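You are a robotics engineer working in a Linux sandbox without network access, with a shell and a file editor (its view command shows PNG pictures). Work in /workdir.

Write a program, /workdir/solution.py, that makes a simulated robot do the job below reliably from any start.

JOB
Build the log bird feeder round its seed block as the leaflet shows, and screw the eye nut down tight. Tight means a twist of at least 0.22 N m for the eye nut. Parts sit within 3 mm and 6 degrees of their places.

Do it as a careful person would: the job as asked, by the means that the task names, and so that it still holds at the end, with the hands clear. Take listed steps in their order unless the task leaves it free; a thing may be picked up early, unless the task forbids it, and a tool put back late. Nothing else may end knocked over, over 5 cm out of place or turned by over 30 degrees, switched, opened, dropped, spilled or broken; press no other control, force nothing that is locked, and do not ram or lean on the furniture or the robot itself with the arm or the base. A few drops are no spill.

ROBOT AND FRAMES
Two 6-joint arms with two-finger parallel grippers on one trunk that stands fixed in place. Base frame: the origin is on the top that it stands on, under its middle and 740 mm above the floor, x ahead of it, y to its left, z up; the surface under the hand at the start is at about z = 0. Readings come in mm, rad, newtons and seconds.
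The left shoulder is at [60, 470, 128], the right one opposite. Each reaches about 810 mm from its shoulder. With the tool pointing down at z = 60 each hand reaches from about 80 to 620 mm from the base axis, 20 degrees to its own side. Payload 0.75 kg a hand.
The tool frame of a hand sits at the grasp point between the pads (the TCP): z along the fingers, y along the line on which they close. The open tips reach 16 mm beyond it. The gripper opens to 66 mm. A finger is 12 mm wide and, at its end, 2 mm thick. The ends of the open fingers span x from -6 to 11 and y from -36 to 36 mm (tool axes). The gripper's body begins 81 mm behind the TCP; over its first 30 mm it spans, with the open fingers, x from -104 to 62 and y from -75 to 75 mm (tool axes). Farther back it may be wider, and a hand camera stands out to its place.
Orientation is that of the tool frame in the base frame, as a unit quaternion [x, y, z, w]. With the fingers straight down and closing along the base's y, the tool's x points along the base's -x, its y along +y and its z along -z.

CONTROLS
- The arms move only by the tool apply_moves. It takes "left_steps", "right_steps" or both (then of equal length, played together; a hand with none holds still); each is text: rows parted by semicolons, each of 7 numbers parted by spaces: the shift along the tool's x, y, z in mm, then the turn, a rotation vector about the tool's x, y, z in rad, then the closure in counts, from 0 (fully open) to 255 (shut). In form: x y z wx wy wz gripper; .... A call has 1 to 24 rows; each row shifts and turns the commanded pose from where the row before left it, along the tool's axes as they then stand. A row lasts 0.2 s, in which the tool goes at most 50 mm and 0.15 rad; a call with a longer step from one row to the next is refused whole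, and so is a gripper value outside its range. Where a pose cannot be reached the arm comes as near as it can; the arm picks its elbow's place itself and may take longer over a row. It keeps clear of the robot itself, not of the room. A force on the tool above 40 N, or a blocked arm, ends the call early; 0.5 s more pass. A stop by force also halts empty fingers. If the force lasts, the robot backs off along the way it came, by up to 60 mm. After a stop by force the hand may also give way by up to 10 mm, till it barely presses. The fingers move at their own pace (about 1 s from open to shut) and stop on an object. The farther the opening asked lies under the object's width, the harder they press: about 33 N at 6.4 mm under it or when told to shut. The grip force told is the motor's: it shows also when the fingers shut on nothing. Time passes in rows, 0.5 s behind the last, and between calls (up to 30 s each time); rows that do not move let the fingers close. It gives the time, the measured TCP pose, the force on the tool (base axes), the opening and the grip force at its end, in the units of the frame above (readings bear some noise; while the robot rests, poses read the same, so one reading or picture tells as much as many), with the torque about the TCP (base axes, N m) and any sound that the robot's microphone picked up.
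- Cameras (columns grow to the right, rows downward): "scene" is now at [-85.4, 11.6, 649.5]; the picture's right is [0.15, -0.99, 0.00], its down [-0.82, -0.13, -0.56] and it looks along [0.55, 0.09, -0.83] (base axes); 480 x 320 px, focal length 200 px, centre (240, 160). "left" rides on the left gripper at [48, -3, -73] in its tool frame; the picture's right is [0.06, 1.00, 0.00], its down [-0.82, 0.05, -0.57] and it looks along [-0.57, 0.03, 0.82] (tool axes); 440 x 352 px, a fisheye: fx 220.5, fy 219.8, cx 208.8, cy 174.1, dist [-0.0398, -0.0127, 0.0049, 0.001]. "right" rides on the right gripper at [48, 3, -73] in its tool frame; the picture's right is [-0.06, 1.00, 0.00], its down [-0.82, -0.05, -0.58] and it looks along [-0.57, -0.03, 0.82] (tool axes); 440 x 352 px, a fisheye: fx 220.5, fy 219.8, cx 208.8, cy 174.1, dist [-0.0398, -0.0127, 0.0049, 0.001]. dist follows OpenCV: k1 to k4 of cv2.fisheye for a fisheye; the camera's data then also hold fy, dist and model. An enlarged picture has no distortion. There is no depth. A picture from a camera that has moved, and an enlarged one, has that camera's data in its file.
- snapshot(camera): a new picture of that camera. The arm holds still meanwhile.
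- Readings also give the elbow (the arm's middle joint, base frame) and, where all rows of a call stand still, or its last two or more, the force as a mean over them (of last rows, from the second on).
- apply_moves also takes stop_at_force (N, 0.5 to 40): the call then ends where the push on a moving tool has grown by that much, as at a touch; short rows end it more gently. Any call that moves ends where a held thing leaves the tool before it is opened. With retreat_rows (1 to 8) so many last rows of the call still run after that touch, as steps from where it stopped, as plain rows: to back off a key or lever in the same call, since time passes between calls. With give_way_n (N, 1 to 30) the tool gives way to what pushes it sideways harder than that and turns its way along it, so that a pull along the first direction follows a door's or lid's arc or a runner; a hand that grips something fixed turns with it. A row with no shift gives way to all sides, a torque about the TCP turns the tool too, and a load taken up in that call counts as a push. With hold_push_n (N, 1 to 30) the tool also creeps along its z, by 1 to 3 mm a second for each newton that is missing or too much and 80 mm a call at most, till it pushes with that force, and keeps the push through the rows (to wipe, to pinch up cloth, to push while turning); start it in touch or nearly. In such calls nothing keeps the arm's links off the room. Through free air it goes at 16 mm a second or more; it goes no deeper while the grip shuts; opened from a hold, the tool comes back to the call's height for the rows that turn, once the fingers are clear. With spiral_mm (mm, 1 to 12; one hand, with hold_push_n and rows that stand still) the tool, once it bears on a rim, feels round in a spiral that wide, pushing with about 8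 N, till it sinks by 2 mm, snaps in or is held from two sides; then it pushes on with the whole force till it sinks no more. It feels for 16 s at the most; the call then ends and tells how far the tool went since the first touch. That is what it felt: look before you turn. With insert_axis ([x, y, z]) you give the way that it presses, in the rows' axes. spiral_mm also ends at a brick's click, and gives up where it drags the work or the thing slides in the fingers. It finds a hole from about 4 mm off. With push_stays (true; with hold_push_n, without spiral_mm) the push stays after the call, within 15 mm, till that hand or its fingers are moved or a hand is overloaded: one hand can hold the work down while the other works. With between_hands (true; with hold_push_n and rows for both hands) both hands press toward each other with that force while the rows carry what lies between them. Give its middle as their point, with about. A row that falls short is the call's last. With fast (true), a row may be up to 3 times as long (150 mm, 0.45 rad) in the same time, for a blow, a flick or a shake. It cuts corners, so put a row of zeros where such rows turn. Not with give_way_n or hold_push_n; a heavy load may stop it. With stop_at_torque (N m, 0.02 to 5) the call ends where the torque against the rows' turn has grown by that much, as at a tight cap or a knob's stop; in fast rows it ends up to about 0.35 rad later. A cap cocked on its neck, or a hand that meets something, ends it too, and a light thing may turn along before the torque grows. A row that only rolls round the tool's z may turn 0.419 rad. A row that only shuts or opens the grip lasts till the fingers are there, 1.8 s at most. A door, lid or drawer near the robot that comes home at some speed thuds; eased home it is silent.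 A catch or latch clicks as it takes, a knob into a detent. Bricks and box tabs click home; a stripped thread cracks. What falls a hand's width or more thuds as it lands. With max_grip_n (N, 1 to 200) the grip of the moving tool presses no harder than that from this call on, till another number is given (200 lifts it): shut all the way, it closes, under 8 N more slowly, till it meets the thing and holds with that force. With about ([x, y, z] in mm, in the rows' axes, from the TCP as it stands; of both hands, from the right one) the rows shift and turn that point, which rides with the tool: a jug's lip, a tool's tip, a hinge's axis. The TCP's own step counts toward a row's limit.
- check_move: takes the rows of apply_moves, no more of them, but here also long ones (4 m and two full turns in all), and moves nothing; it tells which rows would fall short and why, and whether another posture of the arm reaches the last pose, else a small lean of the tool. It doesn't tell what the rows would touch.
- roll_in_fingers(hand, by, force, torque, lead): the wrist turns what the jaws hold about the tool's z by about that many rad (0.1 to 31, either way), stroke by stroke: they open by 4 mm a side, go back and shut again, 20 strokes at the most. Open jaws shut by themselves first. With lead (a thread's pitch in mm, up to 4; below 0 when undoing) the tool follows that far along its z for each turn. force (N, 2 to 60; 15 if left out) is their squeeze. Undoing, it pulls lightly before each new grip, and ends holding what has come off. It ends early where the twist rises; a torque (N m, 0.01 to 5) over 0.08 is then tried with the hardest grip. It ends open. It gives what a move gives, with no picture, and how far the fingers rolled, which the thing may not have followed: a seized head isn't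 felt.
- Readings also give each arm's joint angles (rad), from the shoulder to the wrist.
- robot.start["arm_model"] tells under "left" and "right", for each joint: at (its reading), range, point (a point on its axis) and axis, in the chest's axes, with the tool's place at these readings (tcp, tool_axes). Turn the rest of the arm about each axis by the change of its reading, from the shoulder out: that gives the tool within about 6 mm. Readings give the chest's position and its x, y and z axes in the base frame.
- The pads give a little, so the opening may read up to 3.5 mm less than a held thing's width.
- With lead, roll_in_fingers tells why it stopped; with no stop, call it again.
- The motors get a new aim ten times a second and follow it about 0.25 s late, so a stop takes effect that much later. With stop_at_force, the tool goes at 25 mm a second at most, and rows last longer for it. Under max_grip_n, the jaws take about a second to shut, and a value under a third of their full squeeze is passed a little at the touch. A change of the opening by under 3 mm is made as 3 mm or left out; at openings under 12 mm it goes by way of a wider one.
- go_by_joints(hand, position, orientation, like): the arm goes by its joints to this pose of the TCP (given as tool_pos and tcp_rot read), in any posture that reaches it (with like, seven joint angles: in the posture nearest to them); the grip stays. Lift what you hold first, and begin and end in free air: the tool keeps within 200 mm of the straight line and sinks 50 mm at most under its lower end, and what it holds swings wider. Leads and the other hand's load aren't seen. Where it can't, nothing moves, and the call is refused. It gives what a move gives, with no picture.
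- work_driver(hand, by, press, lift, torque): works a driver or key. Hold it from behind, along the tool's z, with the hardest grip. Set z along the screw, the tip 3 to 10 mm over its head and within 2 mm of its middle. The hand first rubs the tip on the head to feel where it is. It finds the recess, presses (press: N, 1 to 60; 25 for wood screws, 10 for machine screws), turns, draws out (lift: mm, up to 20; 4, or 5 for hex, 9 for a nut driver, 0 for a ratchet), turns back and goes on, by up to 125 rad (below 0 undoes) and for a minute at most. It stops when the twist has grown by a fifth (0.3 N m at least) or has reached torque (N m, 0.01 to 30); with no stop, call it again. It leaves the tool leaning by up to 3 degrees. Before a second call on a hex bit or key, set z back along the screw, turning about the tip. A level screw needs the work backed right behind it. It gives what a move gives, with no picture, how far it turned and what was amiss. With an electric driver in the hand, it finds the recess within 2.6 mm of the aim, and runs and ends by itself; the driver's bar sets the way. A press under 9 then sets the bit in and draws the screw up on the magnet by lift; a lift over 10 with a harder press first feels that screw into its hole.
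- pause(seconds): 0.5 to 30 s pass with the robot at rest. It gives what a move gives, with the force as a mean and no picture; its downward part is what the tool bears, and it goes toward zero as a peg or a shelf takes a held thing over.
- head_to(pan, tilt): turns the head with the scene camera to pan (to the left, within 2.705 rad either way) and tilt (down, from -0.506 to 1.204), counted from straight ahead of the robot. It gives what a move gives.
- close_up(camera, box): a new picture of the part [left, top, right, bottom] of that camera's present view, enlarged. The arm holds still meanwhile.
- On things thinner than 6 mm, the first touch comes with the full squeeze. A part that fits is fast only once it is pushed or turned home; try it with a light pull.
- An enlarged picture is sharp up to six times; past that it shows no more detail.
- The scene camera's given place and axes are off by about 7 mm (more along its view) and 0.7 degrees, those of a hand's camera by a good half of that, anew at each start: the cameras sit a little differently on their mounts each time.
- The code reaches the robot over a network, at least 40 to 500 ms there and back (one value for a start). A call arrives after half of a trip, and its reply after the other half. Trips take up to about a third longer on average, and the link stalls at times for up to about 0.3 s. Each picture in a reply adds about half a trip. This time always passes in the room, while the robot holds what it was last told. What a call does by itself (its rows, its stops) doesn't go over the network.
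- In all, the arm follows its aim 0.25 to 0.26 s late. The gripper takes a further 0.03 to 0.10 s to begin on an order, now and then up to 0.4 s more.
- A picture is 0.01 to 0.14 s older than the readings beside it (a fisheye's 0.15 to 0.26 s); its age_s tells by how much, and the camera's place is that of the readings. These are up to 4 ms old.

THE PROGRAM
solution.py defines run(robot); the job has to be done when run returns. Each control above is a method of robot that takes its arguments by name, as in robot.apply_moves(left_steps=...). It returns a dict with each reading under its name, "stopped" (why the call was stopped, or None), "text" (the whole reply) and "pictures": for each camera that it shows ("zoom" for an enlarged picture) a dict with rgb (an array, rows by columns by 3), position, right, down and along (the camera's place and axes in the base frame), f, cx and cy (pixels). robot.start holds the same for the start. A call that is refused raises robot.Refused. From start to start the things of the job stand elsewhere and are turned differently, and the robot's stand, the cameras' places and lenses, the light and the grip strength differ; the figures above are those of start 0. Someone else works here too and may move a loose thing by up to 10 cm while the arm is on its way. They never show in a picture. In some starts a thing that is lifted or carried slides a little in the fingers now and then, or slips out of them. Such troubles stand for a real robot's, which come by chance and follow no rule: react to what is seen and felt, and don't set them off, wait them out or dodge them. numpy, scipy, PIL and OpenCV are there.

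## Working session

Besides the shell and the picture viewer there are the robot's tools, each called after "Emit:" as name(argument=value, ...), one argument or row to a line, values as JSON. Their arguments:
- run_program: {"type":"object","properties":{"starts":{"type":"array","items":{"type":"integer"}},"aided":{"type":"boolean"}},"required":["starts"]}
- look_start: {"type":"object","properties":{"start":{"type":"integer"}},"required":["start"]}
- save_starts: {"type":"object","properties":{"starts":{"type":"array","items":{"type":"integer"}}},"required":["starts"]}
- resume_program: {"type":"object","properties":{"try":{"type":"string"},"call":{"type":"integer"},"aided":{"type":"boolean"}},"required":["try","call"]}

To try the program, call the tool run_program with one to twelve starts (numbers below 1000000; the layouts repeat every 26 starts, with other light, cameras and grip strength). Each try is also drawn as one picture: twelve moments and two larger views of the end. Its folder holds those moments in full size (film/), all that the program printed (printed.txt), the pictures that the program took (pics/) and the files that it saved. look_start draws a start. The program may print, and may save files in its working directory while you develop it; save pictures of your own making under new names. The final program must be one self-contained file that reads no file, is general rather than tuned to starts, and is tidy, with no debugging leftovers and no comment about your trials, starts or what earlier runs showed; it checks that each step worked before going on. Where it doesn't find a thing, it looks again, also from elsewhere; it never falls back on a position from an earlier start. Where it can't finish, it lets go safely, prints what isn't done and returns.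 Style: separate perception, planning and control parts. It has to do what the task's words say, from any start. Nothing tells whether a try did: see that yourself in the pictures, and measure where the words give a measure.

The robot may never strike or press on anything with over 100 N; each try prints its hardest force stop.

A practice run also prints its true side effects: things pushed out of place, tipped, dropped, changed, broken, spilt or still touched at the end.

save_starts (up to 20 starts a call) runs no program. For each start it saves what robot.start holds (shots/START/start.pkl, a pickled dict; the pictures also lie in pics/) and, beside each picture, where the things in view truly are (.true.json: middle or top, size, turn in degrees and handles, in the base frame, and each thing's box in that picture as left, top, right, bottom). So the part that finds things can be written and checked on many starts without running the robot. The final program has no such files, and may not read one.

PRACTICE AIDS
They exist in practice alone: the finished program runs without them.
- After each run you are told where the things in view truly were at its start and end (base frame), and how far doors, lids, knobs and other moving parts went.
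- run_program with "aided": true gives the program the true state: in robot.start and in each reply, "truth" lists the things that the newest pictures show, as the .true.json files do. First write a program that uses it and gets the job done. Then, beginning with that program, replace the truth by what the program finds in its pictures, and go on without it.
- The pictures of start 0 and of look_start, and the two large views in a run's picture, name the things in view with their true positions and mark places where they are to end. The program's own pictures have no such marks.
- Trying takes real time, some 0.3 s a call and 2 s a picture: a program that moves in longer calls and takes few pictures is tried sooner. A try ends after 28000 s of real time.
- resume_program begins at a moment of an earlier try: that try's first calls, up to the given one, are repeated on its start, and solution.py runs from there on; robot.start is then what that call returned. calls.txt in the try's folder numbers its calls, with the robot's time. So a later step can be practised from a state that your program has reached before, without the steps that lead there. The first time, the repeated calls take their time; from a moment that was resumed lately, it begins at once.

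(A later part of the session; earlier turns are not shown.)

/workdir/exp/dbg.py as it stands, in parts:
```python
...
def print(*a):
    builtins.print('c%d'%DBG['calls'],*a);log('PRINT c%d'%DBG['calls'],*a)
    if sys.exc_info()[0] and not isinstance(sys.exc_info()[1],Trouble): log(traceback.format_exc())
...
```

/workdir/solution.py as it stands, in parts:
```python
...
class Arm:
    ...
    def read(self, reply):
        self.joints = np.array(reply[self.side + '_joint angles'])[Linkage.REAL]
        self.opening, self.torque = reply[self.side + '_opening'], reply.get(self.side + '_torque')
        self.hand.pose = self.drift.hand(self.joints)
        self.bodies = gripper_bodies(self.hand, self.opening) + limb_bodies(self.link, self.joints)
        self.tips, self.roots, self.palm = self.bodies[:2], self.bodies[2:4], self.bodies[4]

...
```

Emit:
run_program(
  starts=[302,303,304,305,306,307,308,309,310,311],
)

```text
start 302: the program ran to its end; ended at 2266 s after 1145 calls; force stops 0; side effects: none; picture: runs/056_start302/film.png
truly, at the start (base frame, mm): feeder floor middle [411.0, 55.0, 103.0], turned 87.0 degrees; notched log middle [547.0, -282.0, 26.0], turned 90.0 degrees; notched log middle [547.0, -130.0, 26.0], turned 90.0 degrees; notched log middle [503.0, -282.0, 26.0], turned 90.0 degrees; notched log middle [503.0, -130.0, 26.0], turned 90.0 degrees; notched log middle [459.0, -282.0, 26.0], turned 90.0 degrees; notched log middle [459.0, -130.0, 26.0], turned 90.0 degrees; notched log middle [415.0, -282.0, 26.0], turned 90.0 degrees; notched log middle [415.0, -130.0, 26.0], turned 90.0 degrees; notched log middle [371.0, -282.0, 26.0], turned 90.0 degrees; notched log middle [371.0, -130.0, 26.0], turned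 90.0 degrees; seed block middle [535.0, 230.0, 49.0], turned 92.0 degrees; gable middle [402.0, 205.0, 46.0], turned -178.0 degrees; gable middle [401.0, 249.0, 46.0], turned -178.0 degrees; feeder roof middle [378.0, 431.0, 42.0], turned 3.0 degrees; copper collar middle [536.0, 292.0, 16.0], turned 50.0 degrees
truly, at the end (base frame, mm): feeder floor middle [406.0, 72.0, 103.0], turned 68.0 degrees; notched log middle [388.0, 31.0, 35.0], turned -22.0 degrees; notched log middle [448.0, 55.0, 51.0], turned 68.0 degrees; notched log middle [388.0, 29.0, 99.0], turned -22.0 degrees; notched log middle [389.0, 30.0, 67.0], turned -22.0 degrees; notched log middle [448.0, 54.0, 83.0], turned 67.0 degrees; notched log middle [423.0, 112.0, 98.0], turned 158.0 degrees; notched log middle [365.0, 88.0, 83.0], turned -113.0 degrees; notched log middle [364.0, 89.0, 51.0], turned 68.0 degrees; notched log middle [423.0, 114.0, 35.0], turned -22.0 degrees; seed block middle [405.0, 74.0, 53.0], turned 105.0 degrees; feeder roof middle [405.0, 71.0, 151.0], turned 67.0 degrees; copper collar middle [404.0, 72.0, 192.0], turned -117.0 degrees; eye nut middle [405.0, 72.0, 219.0], turned -72.0 degrees; lamp battery middle [220.0, -670.0, 141.0], turned 94.0 degrees; battery charger middle [390.0, -730.0, 150.0], turned -90.0 degrees
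The feeder is built and the eye nut is tight.

start 303: the program ran to its end; ended at 2126 s after 1247 calls; force stops 0; side effects: none; picture: runs/056_start303/film.png
truly, at the start (base frame, mm): feeder floor middle [429.0, 61.0, 103.0], turned 92.0 degrees; notched log middle [548.0, -286.0, 26.0], turned 90.0 degrees; notched log middle [548.0, -134.0, 26.0], turned 90.0 degrees; notched log middle [504.0, -286.0, 26.0], turned 90.0 degrees; notched log middle [504.0, -134.0, 26.0], turned 90.0 degrees; notched log middle [460.0, -286.0, 26.0], turned 90.0 degrees; notched log middle [460.0, -134.0, 26.0], turned 90.0 degrees; notched log middle [416.0, -286.0, 26.0], turned 90.0 degrees; notched log middle [416.0, -134.0, 26.0], turned 90.0 degrees; notched log middle [372.0, -286.0, 26.0], turned 90.0 degrees; notched log middle [372.0, -134.0, 26.0], turned 90.0 degrees; seed block middle [524.0, 563.0, 27.0], turned -173.0 degrees; gable middle [400.0, 214.0, 46.0], turned 178.0 degrees; gable middle [401.0, 257.0, 46.0], turned 178.0 degrees; feeder roof middle [350.0, 385.0, 48.0], turned -93.0 degrees; copper collar middle [555.0, 319.0, 16.0], turned -24.0 degrees
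truly, at the end (base frame, mm): feeder floor middle [444.0, 49.0, 103.0], turned 79.0 degrees; notched log middle [436.0, 5.0, 67.0], turned -11.0 degrees; notched log middle [436.0, 4.0, 35.0], turned -11.0 degrees; notched log middle [490.0, 40.0, 83.0], turned 79.0 degrees; notched log middle [402.0, 57.0, 83.0], turned 79.0 degrees; notched log middle [454.0, 93.0, 67.0], turned 169.0 degrees; notched log middle [437.0, 5.0, 99.0], turned -11.0 degrees; notched log middle [488.0, 40.0, 51.0], turned 79.0 degrees; notched log middle [454.0, 93.0, 98.0], turned -11.0 degrees; notched log middle [400.0, 58.0, 51.0], turned 78.0 degrees; notched log middle [453.0, 93.0, 35.0], turned 169.0 degrees; seed block middle [444.0, 50.0, 53.0], turned 134.0 degrees; gable middle [402.0, 58.0, 134.0], turned 79.0 degrees; feeder roof middle [445.0, 50.0, 151.0], turned -101.0 degrees; copper collar middle [444.0, 50.0, 192.0], turned -55.0 degrees; eye nut middle [444.0, 49.0, 219.0], turned -2.0 degrees
Trouble: there is no room for the left hand
Trouble: there is no room for the left hand
The feeder is built and the eye nut is tight.

start 304: the program did not end by itself; ended at 33 s after 26 calls; force stops 0; side effects: none; picture: runs/056_start304/film.png
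truly, at the start (base frame, mm): feeder floor middle [464.0, 95.0, 103.0], turned 91.0 degrees; notched log middle [598.0, -286.0, 26.0], turned 90.0 degrees; notched log middle [598.0, -134.0, 26.0], turned 90.0 degrees; notched log middle [554.0, -286.0, 26.0], turned 90.0 degrees; notched log middle [554.0, -134.0, 26.0], turned 90.0 degrees; notched log middle [510.0, -286.0, 26.0], turned 90.0 degrees; notched log middle [510.0, -134.0, 26.0], turned 90.0 degrees; notched log middle [466.0, -286.0, 26.0], turned 90.0 degrees; notched log middle [466.0, -134.0, 26.0], turned 90.0 degrees; notched log middle [422.0, -286.0, 26.0], turned 90.0 degrees; notched log middle [422.0, -134.0, 26.0], turned 90.0 degrees; seed block middle [694.0, 164.0, 26.0], turned 51.0 degrees; gable middle [465.0, 230.0, 46.0], turned -179.0 degrees; gable middle [464.0, 274.0, 46.0], turned -179.0 degrees; feeder roof middle [417.0, 424.0, 48.0], turned -60.0 degrees; copper collar middle [626.0, 296.0, 16.0], turned -112.0 degrees
truly, at the end (base frame, mm): feeder floor middle [464.0, 95.0, 103.0], turned 91.0 degrees; notched log middle [598.0, -286.0, 26.0], turned 90.0 degrees; notched log middle [598.0, -134.0, 26.0], turned 90.0 degrees; notched log middle [554.0, -286.0, 26.0], turned 90.0 degrees; notched log middle [554.0, -134.0, 26.0], turned 90.0 degrees; notched log middle [510.0, -286.0, 26.0], turned 90.0 degrees; notched log middle [510.0, -134.0, 26.0], turned 90.0 degrees; notched log middle [466.0, -286.0, 26.0], turned 90.0 degrees; notched log middle [466.0, -134.0, 26.0], turned 90.0 degrees; notched log middle [422.0, -286.0, 26.0], turned 90.0 degrees; notched log middle [422.0, -134.0, 26.0], turned 90.0 degrees; seed block middle [694.0, 164.0, 26.0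], turned 51.0 degrees; gable middle [465.0, 230.0, 46.0], turned -179.0 degrees; gable middle [464.0, 274.0, 46.0], turned -179.0 degrees; feeder roof middle [417.0, 424.0, 48.0], turned -60.0 degrees; copper collar middle [626.0, 296.0, 16.0], turned -112.0 degrees

start 305: the program ran to its end; ended at 1907 s after 1119 calls; force stops 0; side effects: none; picture: runs/056_start305/film.png
truly, at the start (base frame, mm): feeder floor middle [464.0, -44.0, 103.0], turned 99.0 degrees; notched log middle [598.0, -386.0, 26.0], turned 90.0 degrees; notched log middle [598.0, -234.0, 26.0], turned 90.0 degrees; notched log middle [554.0, -386.0, 26.0], turned 90.0 degrees; notched log middle [554.0, -234.0, 26.0], turned 90.0 degrees; notched log middle [510.0, -386.0, 26.0], turned 90.0 degrees; notched log middle [510.0, -234.0, 26.0], turned 90.0 degrees; notched log middle [466.0, -386.0, 26.0], turned 90.0 degrees; notched log middle [466.0, -234.0, 26.0], turned 90.0 degrees; notched log middle [422.0, -386.0, 26.0], turned 90.0 degrees; notched log middle [422.0, -234.0, 26.0], turned 90.0 degrees; seed block middle [600.0, 126.0, 49.0], turned 90.0 degrees; gable middle [467.0, 106.0, 46.0], turned 180.0 degrees; gable middle [467.0, 150.0, 46.0], turned 180.0 degrees; feeder roof middle [423.0, 321.0, 42.0], turned -22.0 degrees; copper collar middle [601.0, 216.0, 16.0], turned 90.0 degrees
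truly, at the end (base frame, mm): feeder floor middle [444.0, -18.0, 103.0], turned 74.0 degrees; notched log middle [457.0, 25.0, 35.0], turned -16.0 degrees; notched log middle [432.0, -61.0, 99.0], turned -16.0 degrees; notched log middle [401.0, -6.0, 83.0], turned 74.0 degrees; notched log middle [432.0, -61.0, 67.0], turned -16.0 degrees; notched log middle [456.0, 25.0, 98.0], turned -16.0 degrees; notched log middle [487.0, -30.0, 83.0], turned -106.0 degrees; notched log middle [401.0, -6.0, 51.0], turned 74.0 degrees; notched log middle [432.0, -62.0, 35.0], turned 164.0 degrees; notched log middle [487.0, -30.0, 51.0], turned 74.0 degrees; seed block middle [445.0, -18.0, 53.0], turned 75.0 degrees; gable middle [401.0, -6.0, 134.0], turned 74.0 degrees; feeder roof middle [444.0, -18.0, 151.0], turned -106.0 degrees; copper collar middle [444.0, -17.0, 192.0], turned 47.0 degrees; eye nut middle [444.0, -18.0, 219.0], turned -134.0 degrees; lamp battery middle [270.0, -770.0, 141.0], turned 94.0 degrees
Trouble: there is no room for the left hand
The feeder is built and the eye nut is tight.

start 306: the program ran to its end; ended at 2173 s after 1252 calls; force stops 0; side effects: none; picture: runs/056_start306/film.png
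truly, at the start (base frame, mm): feeder floor middle [479.0, -2.0, 103.0], turned 89.0 degrees; notched log middle [598.0, -336.0, 26.0], turned 90.0 degrees; notched log middle [598.0, -184.0, 26.0], turned 90.0 degrees; notched log middle [554.0, -336.0, 26.0], turned 90.0 degrees; notched log middle [554.0, -184.0, 26.0], turned 90.0 degrees; notched log middle [510.0, -336.0, 26.0], turned 90.0 degrees; notched log middle [510.0, -184.0, 26.0], turned 90.0 degrees; notched log middle [466.0, -336.0, 26.0], turned 90.0 degrees; notched log middle [466.0, -184.0, 26.0], turned 90.0 degrees; notched log middle [422.0, -336.0, 26.0], turned 90.0 degrees; notched log middle [422.0, -184.0, 26.0], turned 90.0 degrees; seed block middle [598.0, 180.0, 49.0], turned 90.0 degrees; gable middle [465.0, 160.0, 46.0], turned -180.0 degrees; gable middle [465.0, 204.0, 46.0], turned -180.0 degrees; feeder roof middle [470.0, 342.0, 48.0], turned 90.0 degrees; bird feeder leaflet middle [188.0, -15.0, 133.0], turned 93.0 degrees
truly, at the end (base frame, mm): feeder floor middle [445.0, -13.0, 103.0], turned 80.0 degrees; notched log middle [436.0, -57.0, 67.0], turned -10.0 degrees; notched log middle [436.0, -58.0, 99.0], turned -10.0 degrees; notched log middle [451.0, 31.0, 98.0], turned -10.0 degrees; notched log middle [488.0, -21.0, 51.0], turned 80.0 degrees; notched log middle [400.0, -5.0, 83.0], turned 80.0 degrees; notched log middle [437.0, -57.0, 35.0], turned 170.0 degrees; notched log middle [489.0, -20.0, 83.0], turned 80.0 degrees; notched log middle [452.0, 31.0, 35.0], turned -10.0 degrees; notched log middle [400.0, -5.0, 51.0], turned 80.0 degrees; seed block middle [443.0, -13.0, 53.0], turned 144.0 degrees; gable middle [399.0, -5.0, 134.0], turned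 80.0 degrees; feeder roof middle [443.0, -13.0, 151.0], turned 80.0 degrees; copper collar middle [444.0, -12.0, 192.0], turned 75.0 degrees; eye nut middle [445.0, -13.0, 219.0], turned -130.0 degrees; lamp battery middle [270.0, -720.0, 141.0], turned 94.0 degrees
Trouble: the eye nut is not where it was
The feeder is built and the eye nut is tight.

start 307: the program ran to its end; ended at 1906 s after 1159 calls; force stops 0; side effects: none; picture: runs/056_start307/film.png
truly, at the start (base frame, mm): feeder floor middle [441.0, 14.0, 103.0], turned 2.0 degrees; notched log middle [598.0, -336.0, 26.0], turned 90.0 degrees; notched log middle [598.0, -184.0, 26.0], turned 90.0 degrees; notched log middle [554.0, -336.0, 26.0], turned 90.0 degrees; notched log middle [554.0, -184.0, 26.0], turned 90.0 degrees; notched log middle [510.0, -336.0, 26.0], turned 90.0 degrees; notched log middle [510.0, -184.0, 26.0], turned 90.0 degrees; notched log middle [466.0, -336.0, 26.0], turned 90.0 degrees; notched log middle [466.0, -184.0, 26.0], turned 90.0 degrees; notched log middle [422.0, -336.0, 26.0], turned 90.0 degrees; notched log middle [422.0, -184.0, 26.0], turned 90.0 degrees; seed block middle [598.0, 180.0, 49.0], turned 90.0 degrees; gable middle [465.0, 160.0, 46.0], turned -180.0 degrees; gable middle [465.0, 204.0, 46.0], turned 180.0 degrees; feeder roof middle [463.0, 367.0, 48.0], turned -77.0 degrees; eye nut middle [598.0, 350.0, 33.0], turned 90.0 degrees
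truly, at the end (base frame, mm): feeder floor middle [463.0, 6.0, 103.0], turned -18.0 degrees; notched log middle [505.0, -7.0, 67.0], turned 72.0 degrees; notched log middle [420.0, 21.0, 99.0], turned 71.0 degrees; notched log middle [477.0, 49.0, 51.0], turned 162.0 degrees; notched log middle [505.0, -7.0, 99.0], turned 72.0 degrees; notched log middle [449.0, -37.0, 51.0], turned -18.0 degrees; notched log middle [449.0, -37.0, 83.0], turned -18.0 degrees; notched log middle [420.0, 20.0, 67.0], turned 72.0 degrees; notched log middle [506.0, -7.0, 35.0], turned -108.0 degrees; notched log middle [420.0, 20.0, 35.0], turned 71.0 degrees; seed block middle [461.0, 7.0, 53.0], turned 54.0 degrees; gable middle [448.0, -35.0, 134.0], turned -19.0 degrees; feeder roof middle [462.0, 7.0, 151.0], turned 161.0 degrees; copper collar middle [462.0, 7.0, 192.0], turned 57.0 degrees; eye nut middle [463.0, 6.0, 219.0], turned 37.0 degrees; lamp battery middle [270.0, -720.0, 141.0], turned 94.0 degrees
The feeder is built and the eye nut is tight.

start 308: the program ran to its end; ended at 1999 s after 1331 calls; force stops 0; side effects: none; picture: runs/056_start308/film.png
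truly, at the start (base frame, mm): feeder floor middle [431.0, 57.0, 103.0], turned 8.0 degrees; notched log middle [548.0, -286.0, 26.0], turned 90.0 degrees; notched log middle [548.0, -134.0, 26.0], turned 90.0 degrees; notched log middle [504.0, -286.0, 26.0], turned 90.0 degrees; notched log middle [504.0, -134.0, 26.0], turned 90.0 degrees; notched log middle [460.0, -286.0, 26.0], turned 90.0 degrees; notched log middle [460.0, -134.0, 26.0], turned 90.0 degrees; notched log middle [416.0, -286.0, 26.0], turned 90.0 degrees; notched log middle [416.0, -134.0, 26.0], turned 90.0 degrees; notched log middle [372.0, -286.0, 26.0], turned 90.0 degrees; notched log middle [372.0, -134.0, 26.0], turned 90.0 degrees; seed block middle [548.0, 230.0, 49.0], turned 90.0 degrees; gable middle [415.0, 210.0, 46.0], turned -180.0 degrees; gable middle [415.0, 254.0, 46.0], turned -180.0 degrees; feeder roof middle [388.0, 412.0, 48.0], turned -112.0 degrees; copper collar middle [539.0, 339.0, 16.0], turned -108.0 degrees
truly, at the end (base frame, mm): feeder floor middle [435.0, 65.0, 103.0], turned -8.0 degrees; notched log middle [442.0, 109.0, 51.0], turned -8.0 degrees; notched log middle [480.0, 58.0, 35.0], turned 82.0 degrees; notched log middle [430.0, 20.0, 51.0], turned -9.0 degrees; notched log middle [482.0, 58.0, 99.0], turned 82.0 degrees; notched log middle [393.0, 71.0, 99.0], turned 82.0 degrees; notched log middle [431.0, 21.0, 83.0], turned -9.0 degrees; notched log middle [392.0, 71.0, 67.0], turned 82.0 degrees; notched log middle [481.0, 58.0, 67.0], turned 82.0 degrees; notched log middle [392.0, 72.0, 35.0], turned 82.0 degrees; seed block middle [436.0, 65.0, 53.0], turned 22.0 degrees; gable middle [430.0, 20.0, 134.0], turned 171.0 degrees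; feeder roof middle [437.0, 66.0, 151.0], turned 171.0 degrees; copper collar middle [435.0, 65.0, 192.0], turned 142.0 degrees; eye nut middle [435.0, 65.0, 219.0], turned 0.0 degrees; lamp battery middle [220.0, -670.0, 141.0], turned 94.0 degrees
The feeder is built and the eye nut is tight.

start 309: the program ran to its end; ended at 2563 s after 1342 calls; force stops 0; side effects: none; picture: runs/056_start309/film.png
truly, at the start (base frame, mm): feeder floor middle [478.0, 60.0, 103.0], turned 90.0 degrees; notched log middle [598.0, -286.0, 26.0], turned 90.0 degrees; notched log middle [598.0, -134.0, 26.0], turned 90.0 degrees; notched log middle [554.0, -286.0, 26.0], turned 90.0 degrees; notched log middle [554.0, -134.0, 26.0], turned 90.0 degrees; notched log middle [510.0, -286.0, 26.0], turned 90.0 degrees; notched log middle [510.0, -134.0, 26.0], turned 90.0 degrees; notched log middle [466.0, -286.0, 26.0], turned 90.0 degrees; notched log middle [466.0, -134.0, 26.0], turned 90.0 degrees; notched log middle [422.0, -286.0, 26.0], turned 90.0 degrees; notched log middle [324.0, -221.0, 11.0], turned -125.0 degrees; seed block middle [692.0, 204.0, 26.0], turned -87.0 degrees; gable middle [456.0, 210.0, 46.0], turned 179.0 degrees; gable middle [456.0, 254.0, 46.0], turned 179.0 degrees; feeder roof middle [413.0, 442.0, 43.0], turned -105.0 degrees; copper collar middle [618.0, 339.0, 16.0], turned 121.0 degrees
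truly, at the end (base frame, mm): feeder floor middle [488.0, 73.0, 103.0], turned 71.0 degrees; notched log middle [445.0, 88.0, 82.0], turned 71.0 degrees; notched log middle [471.0, 30.0, 99.0], turned -19.0 degrees; notched log middle [473.0, 30.0, 67.0], turned 160.0 degrees; notched log middle [529.0, 58.0, 83.0], turned 71.0 degrees; notched log middle [502.0, 115.0, 35.0], turned -19.0 degrees; notched log middle [502.0, 116.0, 66.0], turned 161.0 degrees; notched log middle [445.0, 87.0, 51.0], turned 71.0 degrees; notched log middle [530.0, 58.0, 51.0], turned 71.0 degrees; notched log middle [473.0, 30.0, 35.0], turned 161.0 degrees; notched log middle [501.0, 115.0, 98.0], turned 161.0 degrees; seed block middle [488.0, 73.0, 53.0], turned 6.0 degrees; gable middle [444.0, 88.0, 134.0], turned 70.0 degrees; feeder roof middle [486.0, 73.0, 151.0], turned -110.0 degrees; copper collar middle [487.0, 74.0, 192.0], turned 43.0 degrees; eye nut middle [488.0, 73.0, 219.0], turned -107.0 degrees
Trouble: a part has slipped from the right hand
Trouble: a part has slipped from the right hand
Trouble: there is no room for the left hand
The feeder is built and the eye nut is tight.

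start 310: the program ran to its end; ended at 2002 s after 1121 calls; force stops 0; side effects: none; picture: runs/056_start310/film.png
truly, at the start (base frame, mm): feeder floor middle [417.0, 31.0, 103.0], turned -177.0 degrees; notched log middle [548.0, -336.0, 26.0], turned 90.0 degrees; notched log middle [548.0, -184.0, 26.0], turned 90.0 degrees; notched log middle [504.0, -336.0, 26.0], turned 90.0 degrees; notched log middle [504.0, -184.0, 26.0], turned 90.0 degrees; notched log middle [460.0, -336.0, 26.0], turned 90.0 degrees; notched log middle [460.0, -184.0, 26.0], turned 90.0 degrees; notched log middle [416.0, -336.0, 26.0], turned 90.0 degrees; notched log middle [416.0, -184.0, 26.0], turned 90.0 degrees; notched log middle [372.0, -336.0, 26.0], turned 90.0 degrees; notched log middle [317.0, -184.0, 11.0], turned -101.0 degrees; seed block middle [643.0, 170.0, 26.0], turned 89.0 degrees; gable middle [407.0, 184.0, 46.0], turned 176.0 degrees; gable middle [410.0, 228.0, 46.0], turned 176.0 degrees; feeder roof middle [402.0, 386.0, 48.0], turned -28.0 degrees; copper collar middle [571.0, 265.0, 16.0], turned -57.0 degrees
truly, at the end (base frame, mm): feeder floor middle [430.0, 48.0, 103.0], turned 163.0 degrees; notched log middle [473.0, 35.0, 35.0], turned 73.0 degrees; notched log middle [387.0, 60.0, 67.0], turned 73.0 degrees; notched log middle [418.0, 4.0, 51.0], turned -17.0 degrees; notched log middle [444.0, 91.0, 51.0], turned 163.0 degrees; notched log middle [473.0, 33.0, 98.0], turned 73.0 degrees; notched log middle [474.0, 35.0, 67.0], turned 73.0 degrees; notched log middle [417.0, 4.0, 83.0], turned -17.0 degrees; notched log middle [387.0, 61.0, 35.0], turned 73.0 degrees; notched log middle [388.0, 59.0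, 99.0], turned 73.0 degrees; seed block middle [431.0, 49.0, 53.0], turned -147.0 degrees; gable middle [417.0, 3.0, 134.0], turned 163.0 degrees; feeder roof middle [431.0, 47.0, 151.0], turned -17.0 degrees; copper collar middle [430.0, 49.0, 192.0], turned -166.0 degrees; eye nut middle [431.0, 48.0, 219.0], turned -75.0 degrees; lamp battery middle [220.0, -720.0, 141.0], turned 94.0 degrees
Trouble: the fingers have not closed on the eye nut
The feeder is built and the eye nut is tight.

start 311: the program ran to its end; ended at 2069 s after 1272 calls; force stops 0; side effects: none; picture: runs/056_start311/film.png
truly, at the start (base frame, mm): feeder floor middle [410.0, 53.0, 103.0], turned 98.0 degrees; notched log middle [548.0, -286.0, 26.0], turned 90.0 degrees; notched log middle [548.0, -134.0, 26.0], turned 90.0 degrees; notched log middle [504.0, -286.0, 26.0], turned 90.0 degrees; notched log middle [504.0, -134.0, 26.0], turned 90.0 degrees; notched log middle [460.0, -286.0, 26.0], turned 90.0 degrees; notched log middle [460.0, -134.0, 26.0], turned 90.0 degrees; notched log middle [416.0, -286.0, 26.0], turned 90.0 degrees; notched log middle [416.0, -134.0, 26.0], turned 90.0 degrees; notched log middle [372.0, -286.0, 26.0], turned 90.0 degrees; notched log middle [285.0, -226.0, 11.0], turned -45.0 degrees; seed block middle [572.0, 235.0, 49.0], turned 124.0 degrees; gable middle [411.0, 206.0, 46.0], turned -174.0 degrees; gable middle [407.0, 250.0, 46.0], turned -174.0 degrees; feeder roof middle [339.0, 419.0, 42.0], turned -59.0 degrees; copper collar middle [540.0, 370.0, 16.0], turned 110.0 degrees
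truly, at the end (base frame, mm): feeder floor middle [422.0, 69.0, 103.0], turned 76.0 degrees; notched log middle [432.0, 113.0, 98.0], turned -14.0 degrees; notched log middle [411.0, 26.0, 67.0], turned -15.0 degrees; notched log middle [410.0, 26.0, 35.0], turned -14.0 degrees; notched log middle [378.0, 81.0, 83.0], turned 76.0 degrees; notched log middle [465.0, 58.0, 82.0], turned 75.0 degrees; notched log middle [432.0, 112.0, 67.0], turned -14.0 degrees; notched log middle [465.0, 58.0, 51.0], turned -105.0 degrees; notched log middle [378.0, 80.0, 51.0], turned 76.0 degrees; notched log middle [433.0, 113.0, 35.0], turned -14.0 degrees; notched log middle [410.0, 26.0, 99.0], turned 166.0 degrees; seed block middle [420.0, 70.0, 53.0], turned 140.0 degrees; gable middle [377.0, 80.0, 134.0], turned 76.0 degrees; feeder roof middle [421.0, 69.0, 151.0], turned 76.0 degrees; copper collar middle [420.0, 69.0, 192.0], turned -158.0 degrees; eye nut middle [422.0, 69.0, 219.0], turned -155.0 degrees
The feeder is built and the eye nut is tight.
```

```bash
cd /workdir; ls -la runs/056_start304 runs/056_start304/pics | head -50; cat runs/056_start304/printed.txt; tail -5 runs/056_start304/calls.txt; free -m; cat /sys/fs/cgroup/memory.max /sys/fs/cgroup/memory.events /sys/fs/cgroup/memory.peak 2>/dev/null; dmesg 2>/dev/null | tail -5; cmp solution.py runs/056_start304/solution.py
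```

```text
runs/056_start304:
total 1520
drwxr-xr-x   4 agent agent    4096 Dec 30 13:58 .
drwxr-xr-x 164 agent agent    4096 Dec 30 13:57 ..
-rw-r--r--   1 agent agent     510 Jan  1  1970 calls.txt
drwxr-xr-x   2 agent agent    4096 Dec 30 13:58 film
-rw-r--r--   1 agent agent 1365942 Jan  1  1970 film.png
drwxr-xr-x   2 agent agent    4096 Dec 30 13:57 pics
-rw-r--r--   1 agent agent       0 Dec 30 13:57 printed.txt
-rw-r--r--   1 agent agent  165041 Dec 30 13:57 solution.py

runs/056_start304/pics:
total 4384
drwxr-xr-x 2 agent agent   4096 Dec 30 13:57 .
drwxr-xr-x 4 agent agent   4096 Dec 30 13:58 ..
-rw-r--r-- 1 agent agent    270 Jan  1  1970 000_left.json
-rw-r--r-- 1 agent agent 265870 Jan  1  1970 000_left.png
-rw-r--r-- 1 agent agent    272 Jan  1  1970 000_right.json
-rw-r--r-- 1 agent agent 187240 Jan  1  1970 000_right.png
-rw-r--r-- 1 agent agent    194 Jan  1  1970 000_scene.json
-rw-r--r-- 1 agent agent 280005 Jan  1  1970 000_scene.png
-rw-r--r-- 1 agent agent    272 Jan  1  1970 003_left.json
-rw-r--r-- 1 agent agent 263266 Jan  1  1970 003_left.png
-rw-r--r-- 1 agent agent    195 Jan  1  1970 006_zoom.json
-rw-r--r-- 1 agent agent 318392 Jan  1  1970 006_zoom.png
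-rw-r--r-- 1 agent agent    193 Jan  1  1970 008_zoom.json
-rw-r--r-- 1 agent agent 321060 Jan  1  1970 008_zoom.png
-rw-r--r-- 1 agent agent    196 Jan  1  1970 011_zoom.json
-rw-r--r-- 1 agent agent 323337 Jan  1  1970 011_zoom.png
-rw-r--r-- 1 agent agent    271 Jan  1  1970 015_right.json
-rw-r--r-- 1 agent agent 184858 Jan  1  1970 015_right.png
-rw-r--r-- 1 agent agent    197 Jan  1  1970 017_zoom.json
-rw-r--r-- 1 agent agent 214843 Jan  1  1970 017_zoom.png
-rw-r--r-- 1 agent agent    195 Jan  1  1970 020_zoom.json
-rw-r--r-- 1 agent agent 214410 Jan  1  1970 020_zoom.png
-rw-r--r-- 1 agent agent    196 Jan  1  1970 023_zoom.json
-rw-r--r-- 1 agent agent 219152 Jan  1  1970 023_zoom.png
-rw-r--r-- 1 agent agent    189 Jan  1  1970 025_scene.json
-rw-r--r-- 1 agent agent 259968 Jan  1  1970 025_scene.png
-rw-r--r-- 1 agent agent    189 Jan  1  1970 026_zoom.json
-rw-r--r-- 1 agent agent 229876 Jan  1  1970 026_zoom.png
-rw-r--r-- 1 agent agent    189 Jan  1  1970 027_zoom.json
-rw-r--r-- 1 agent agent 235427 Jan  1  1970 027_zoom.png
-rw-r--r-- 1 agent agent    190 Jan  1  1970 028_zoom.json
-rw-r--r-- 1 agent agent 235700 Jan  1  1970 028_zoom.png
-rw-r--r-- 1 agent agent    189 Jan  1  1970 029_zoom.json
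-rw-r--r-- 1 agent agent 202460 Jan  1  1970 029_zoom.png
-rw-r--r-- 1 agent agent    189 Jan  1  1970 030_zoom.json
-rw-r--r-- 1 agent agent 207625 Jan  1  1970 030_zoom.png
-rw-r--r-- 1 agent agent    190 Jan  1  1970 031_zoom.json
22 30.3 s close_up
23 31.0 s close_up
24 31.7 s close_up
25 32.3 s close_up
26 33.0 s close_up
               total        used        free      shared  buff/cache   available
Mem:            3984         367        3636          13         208        3617
Swap:              0           0           0
```

```bash
cd /workdir && sed -n 1,55p src/g_planning.py; sed -n '/^def best_turns/,/    def meeting/p' src/g_planning.py; sed -n '/^def first_hit/,/^class /p;/^class Solid/,$p' src/a_geometry.py | head -150
```

```text
# ======================================================================================
# Planning: free space, grasps and paths
# ======================================================================================

class Space:
    """The distance to the nearest obstacle, on a grid over the table."""

    CELL, FAR = 4.0, 68.0
    LOW, SIZE = np.array([40.0, -820.0, -8.0]), np.array([196, 411, 113])

    def __init__(self, bodies):
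        heights = self.LOW[2] + self.CELL * np.arange(self.SIZE[2])
        self.grid = np.empty(self.SIZE, np.float32)
        self.grid[:] = np.minimum(heights, self.FAR)
        for body in bodies:
            if body.stamp is None or max(apart(body.pose, body.stamp[0])) > 0.3:
                body.stamp = body.pose, [self._patch(solid, body.pose) for solid in body.shape.solids]
            for cells, distances in body.stamp[1]:
                np.minimum(self.grid[cells], distances, out=self.grid[cells])

    def _patch(self, solid, where):
        corners = (carry(where, solid.corners) - self.LOW) / self.CELL
        first = np.clip(corners.min(axis=0) - self.FAR / self.CELL, 0, self.SIZE).astype(int)
        last = np.clip(corners.max(axis=0) + self.FAR / self.CELL + 2, 0, self.SIZE).astype(int)
        cells = tuple(slice(a, b) for a, b in zip(first, last))
        x, y, z = (np.float32(low + self.CELL * index) for low, index in zip(self.LOW, np.ogrid[cells]))
        distances = np.full(last - first, -np.inf, np.float32)
        for a, b, c, d in np.float32(solid.planes @ inverse(where)):
            np.maximum(distances, (a * x + b * y) + (c * z + d), out=distances)
        return cells, distances

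    def distance(self, points):
        index = ((points - self.LOW) / self.CELL).reshape(-1, 3)
        return map_coordinates(self.grid, index.T, order=1, mode='nearest').reshape(points.shape[:-1])


class Outline:
    """The gripper as dots, each with the margin that it has to keep."""

    def __init__(self):
        pieces = [(TIPS[side], 5.0, side) for side in TIPS] + [(ROOTS[side], 12.0, side) for side in ROOTS]
        rows = [(*dot, side, 0.3 * (spacing - 5))
                for shape, spacing, side in [*pieces, (PALM, 18.0, 0)] for dot in shape.dots(spacing)]
        rows = np.array(rows)
        self.closed, self.side = rows[:, :3], rows[:, 3]
        self.margins = rows[:, 4] + 0.04 * np.maximum(-self.closed[:, 2], 0)

    def dots(self, openings):
        return self.closed + np.multiply.outer(np.multiply.outer(openings, self.side / 2), Y)


GRIPPER = Outline()
CAMERA_AXIS = unit((-0.57, 0.0, 0.82))


def best_turns(link, places, motions, tools, openings, space, further=()):
    """For each grasp, the least cost of moving a part so in one of these places, and that place.

    The further motions are not needed, but it is better if the arm can make them too.
    """
    at = (places[:, None] @ tools).reshape(-1, 4, 4)
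    stations = [motion @ at for motion in motions]
    stations = np.array([*stations, stations[-1] @ shift(z=-BACK_OFF)])
    cost = stance_costs(link, stations, np.tile(np.minimum(openings, FULL_OPENING), len(places)), space) + blindness(at)
    cost = (cost + sum(np.minimum(strain(link, motion @ at)[1], 0.7) for motion in further)).reshape(len(places), -1)
    return cost.min(axis=0), places[cost.argmin(axis=0)]


def among_best(costs, count):
    """Indices of so many of the finite costs: the least ones, with some variety."""
    order = np.argsort(costs + np.random.default_rng(0).uniform(0, 3, len(costs)))[:count]
    return order[np.isfinite(costs[order])]


class Planner:
    """Chooses the part, the arms and the grips for one seat. A grip's tool pose is in the part's frame.

    With each retry the grasps' costs are shaken more, so that other ways get their turn.
    """

    HAND_OVER = 4.0

    def __init__(self, arms, obstacles, kind, seat, retry=0):
        self.arms, self.obstacles, self.space, self.kind, self.seat = arms, obstacles, Space(obstacles), kind, seat
        self.random = np.random.default_rng(retry)
        self.costs = kind.costs + self.random.uniform(0, min(retry, 4), len(kind.costs))
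        self.seatings = {arm: self.seating(arm, kind.tools, kind.widths) for arm in arms}
        self.hardness = min((cost + kind.costs).min() for cost, _ in self.seatings.values())

    def seating(self, arm, tools, widths):
        """For each grasp, the cost of seating the part with it, and the part's pose there."""
        kind, seat = self.kind, self.seat
        rise = 25.0 if kind.mouth is None else entry_height(kind, seat) + 15
        motions = [shift(z=height) for height in np.linspace(rise, kind.drop, int(rise / 45) + 2)]
        turns = [seat @ turn(Z, -FIRST_TURN * share) @ inverse(seat) for share in (0.5, 1, 1.4, 1.8) if kind is NUT]
        places, openings = seat @ kind.seated, np.add(widths, 7)
        return best_turns(arm.link, places, motions + turns[:2], tools, openings, self.space, turns[2:])

    def held_seating(self, arm):
        """The cost of seating what an arm holds, and the part's pose there."""
        costs, places = self.seating(arm, inverse(arm.held.local)[None], [arm.width])
        return costs[0], places[0]

    def _takings(self, arm, part, grasps, anyhow=False):
        """The cost of each grasp, and the turn of the part that it is meant for. Taken anyhow, a log may be rolled."""
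        kind = self.kind
        turns = np.vstack([kind.alike, kind.alike @ turn(X, 90)]) if anyhow and kind is LOG else kind.alike
        cost, places = best_turns(arm.link, part.pose @ turns, [shift(z=25), np.eye(4)],
                                  kind.tools[grasps], kind.widths[grasps] + 12, self.space)
        return cost + self.costs[grasps], inverse(part.pose) @ places

    def _grip(self, cost, arm, part, turned, index):
        return Grip(cost, arm, part, turned @ self.kind.tools[index], self.kind.widths[index])

    def taking(self, parts):
        """The grip on one of these parts that leads to the seat most easily, or None."""
        options = []
        for arm in self.arms:
            later = self.seatings[arm][0]
            grasps = among_best(later + self.costs, 250)
            for part in parts if len(grasps) else ():
                cost, turns = self._takings(arm, part, grasps)
                k = np.argmin(cost + later[grasps])
                options.append(self._grip(cost[k] + later[grasps[k]], arm, part, turns[k], grasps[k]))
        for arm in self.arms:
            if min((grip.cost for grip in options), default=np.inf) > self.HAND_OVER + self.hardness + 1.5:
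                options += self._taking_to_hand_over(arm, parts)
        return cheapest(options)

    def lifting(self, parts):
        """The easiest grip on one of these parts, wherever it may lead; or None."""
        options, grasps = [], among_best(self.costs, 600)
        for arm, part in itertools.product(self.arms, parts):
            cost, turns = self._takings(arm, part, grasps, anyhow=True)
            k = np.argmin(cost)
            options.append(self._grip(cost[k], arm, part, turns[k], grasps[k]))
        return cheapest(options)

    def _taking_to_hand_over(self, giver, parts):
        kind, grasps = self.kind, among_best(self.costs, 300)
        takings = [(part, *self._takings(giver, part, grasps, anyhow=True)) for part in parts]
        part, cost, turns = min(takings, key=lambda taking: taking[1].min())
        few = among_best(cost, 100)
        tools = turns[few] @ kind.tools[grasps[few]]
        meeting = len(few) and self.meeting(giver, tools, kind.widths[grasps[few]], cost[few])
        if not meeting:
            return []
        k = few[meeting[0]]
        return [self._grip(meeting[2].cost, giver, part, turns[k], grasps[k])]

    def meeting(self, giver, tools, widths, costs):
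class Solid:
    """A convex piece of one material: the hull of some corner points."""

    def __init__(self, corners, material):
        hull = ConvexHull(corners)
        self.material = material
        self.corners = hull.points[hull.vertices]
        self.triangles = hull.points[hull.simplices]
        self.triangle_normals = hull.equations[:, :3]
        _, first = np.unique(np.round(hull.equations, 4) + 0.0, axis=0, return_index=True)
        self.planes = hull.equations[first]
        self.low, self.high = hull.min_bound, hull.max_bound
        self.edges = []
        for a, others in enumerate(hull.neighbors):
            for k, b in enumerate(others):
                normals = hull.equations[[a, b], :3]
                if a < b and normals[0] @ normals[1] < 0.9999:
                    self.edges.append((*hull.points[np.delete(hull.simplices[a], k)], *normals))

    def depth(self, points):
        """How far the points lie inside (negative outside)."""
        return -(points @ self.planes[:, :3].T + self.planes[:, 3]).max(axis=1)

    def entry(self, eye, rays):
        """For each ray from the eye, the multiple of it at which it enters (inf: it misses)."""
        gap = -(self.planes[:, :3] @ eye + self.planes[:, 3])
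        rate = rays @ self.planes[:, :3].T
        rate[np.abs(rate) < 1e-9] = 1e-9
        reach = gap / rate
        enter = np.where(rate < 0, reach, 0).max(axis=1)
        leave = np.where(rate > 0, reach, np.inf).min(axis=1)
        return np.where(enter < leave, enter, np.inf)


class Shape:
    """A union of solids, sampled for its visible edges and for its skin."""

    def __init__(self, solids, marks=(), step=3.0, creases=True):
        self.solids = solids
        self.corners = np.vstack([s.corners for s in solids])
        self.low, self.high = self.corners.min(axis=0), self.corners.max(axis=0)
        self._sample_edges(marks, step)
        self._sample_skin(step)
        self.sharp &= creases

    def _covered(self, points, own):
        inside = np.zeros(len(points), bool)
        for solid in self.solids:
            if solid is not own:
                inside |= solid.depth(points) > 0
        return inside

    def _sample_edges(self, marks, step):
        """Each sample: point, tangent, the two face normals, its length and its material."""
        blocks = []
        for solid in [*self.solids, None]:
            rows = []
            for a, b, n1, n2 in (solid.edges if solid else marks):
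                length = np.linalg.norm(b - a)
                count = max(1, int(round(length / step)))
                for t in (np.arange(count) + 0.5) / count:
                    rows.append([*(a + t * (b - a)), *unit(b - a), *n1, *n2, length / count,
                                 solid.material if solid else ANY])
            if rows:
                rows = np.array(rows)
                point, n1, n2 = rows[:, 0:3], rows[:, 6:9], rows[:, 9:12]
                if solid:
                    rows = rows[~self._covered(point + 0.3 * n1 - 0.1 * n2, solid)
                                & ~self._covered(point + 0.3 * n2 - 0.1 * n1, solid)]
                blocks.append(rows)
        rows = np.vstack(blocks)
        self.points, self.tangents = rows[:, 0:3], rows[:, 3:6]
        self.normals = rows[:, 6:9], rows[:, 9:12]
        self.lengths, self.materials = rows[:, 12], rows[:, 13].astype(int)
        self.sharp = (np.sum(rows[:, 6:9] * rows[:, 9:12], axis=1) < 0.8) | (self.materials == ANY)

    def _sample_skin(self, step):
        random = np.random.default_rng(0)
        blocks = []
        for solid in self.solids:
            a, b, c = solid.triangles.transpose(1, 0, 2)
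            area = np.linalg.norm(np.cross(b - a, c - a), axis=1) / 2
            pick = random.choice(len(area), int(4 * area.sum() / step ** 2) + 8, p=area / area.sum())
            points = np.einsum('nk,nkj->nj', random.dirichlet([1, 1, 1], len(pick)), solid.triangles[pick])
            normals = solid.triangle_normals[pick]
            rows = np.column_stack([points, normals, np.full(len(pick), solid.material)])
            blocks.append(rows[~self._covered(points + 0.3 * normals, solid)])
        rows = np.vstack(blocks)
        rows = rows[np.sort(np.unique(np.floor(rows[:, :3] / step), axis=0, return_index=True)[1])]
        rows = random.permutation(rows)
        self.skin, self.skin_normals, self.skin_materials = rows[:, :3], rows[:, 3:6], rows[:, 6].astype(int)

    def distance(self, points):
        """A lower bound of how far the points lie outside."""
        return np.min([-solid.depth(points) for solid in self.solids], axis=0)

    def dots(self, spacing):
        """Points about so far apart that cover the surface, its edges included."""
        points = np.vstack([self.corners, self.points[self.sharp], self.skin])
        tree, open_ = cKDTree(points), np.ones(len(points), bool)
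        chosen = []
        for k in range(len(points)):
            if open_[k]:
                chosen.append(k)
                open_[tree.query_ball_point(points[k], 0.8 * spacing)] = False
        return points[chosen]

    def outline(self, eye):
        """Indices of the edge samples that face the eye, and which of them are silhouette."""
        toward = eye - self.points
        front = [np.sum(toward * n, axis=1) > 0 for n in self.normals]
        rim = front[0] != front[1]
        index = np.flatnonzero(rim | (self.sharp & front[0]))
        return index, rim[index]

    def entry(self, eye, rays):
        """The multiple of each ray at which it first meets the shape, and the material there."""
        nearest = np.full(len(rays), np.inf)
        material = np.full(len(rays), ANY)
        safe = np.where(np.abs(rays) < 1e-9, 1e-9, rays)

        def through_box(box, among):
            a, b = (box.low - eye) / safe[among], (box.high - eye) / safe[among]
            leave = np.maximum(a, b).min(axis=1)
            return among[(np.minimum(a, b).max(axis=1) <= leave) & (leave > 0)]

        near = through_box(self, np.arange(len(rays)))
        for solid in self.solids if len(near) else ():
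            index = through_box(solid, near)
            if len(index):
                reach = solid.entry(eye, rays[index])
                closer = reach < nearest[index]
                nearest[index[closer]], material[index[closer]] = reach[closer], solid.material
        return nearest, material


class Backdrop(Shape):
    """A shape that hides nothing: it counts as lying behind all else."""

    def entry(self, eye, rays):
        reach, material = super().entry(eye, rays)
        return 2 * reach, material


def block(low, high):
    return np.array(list(itertools.product(*zip(low, high))), float)


def circle(radius, count=32):
    angle = (np.arange(count) + 0.5) * 2 * np.pi / count
```

```bash
cd /workdir && cmp solution.py runs/056_start302/solution.py && echo same && python3 -c "import ast;ast.parse(open('solution.py').read());print('parses')" && wc -l solution.py && grep -n -i -E "open\(|pickle|imwrite|np\.save|np\.load|truth|debug|TODO" solution.py | head; ls runs | grep 056
```

```text
same
parses
3267 solution.py
056_start302
056_start303
056_start304
056_start305
056_start306
056_start307
056_start308
056_start309
056_start310
056_start311
```

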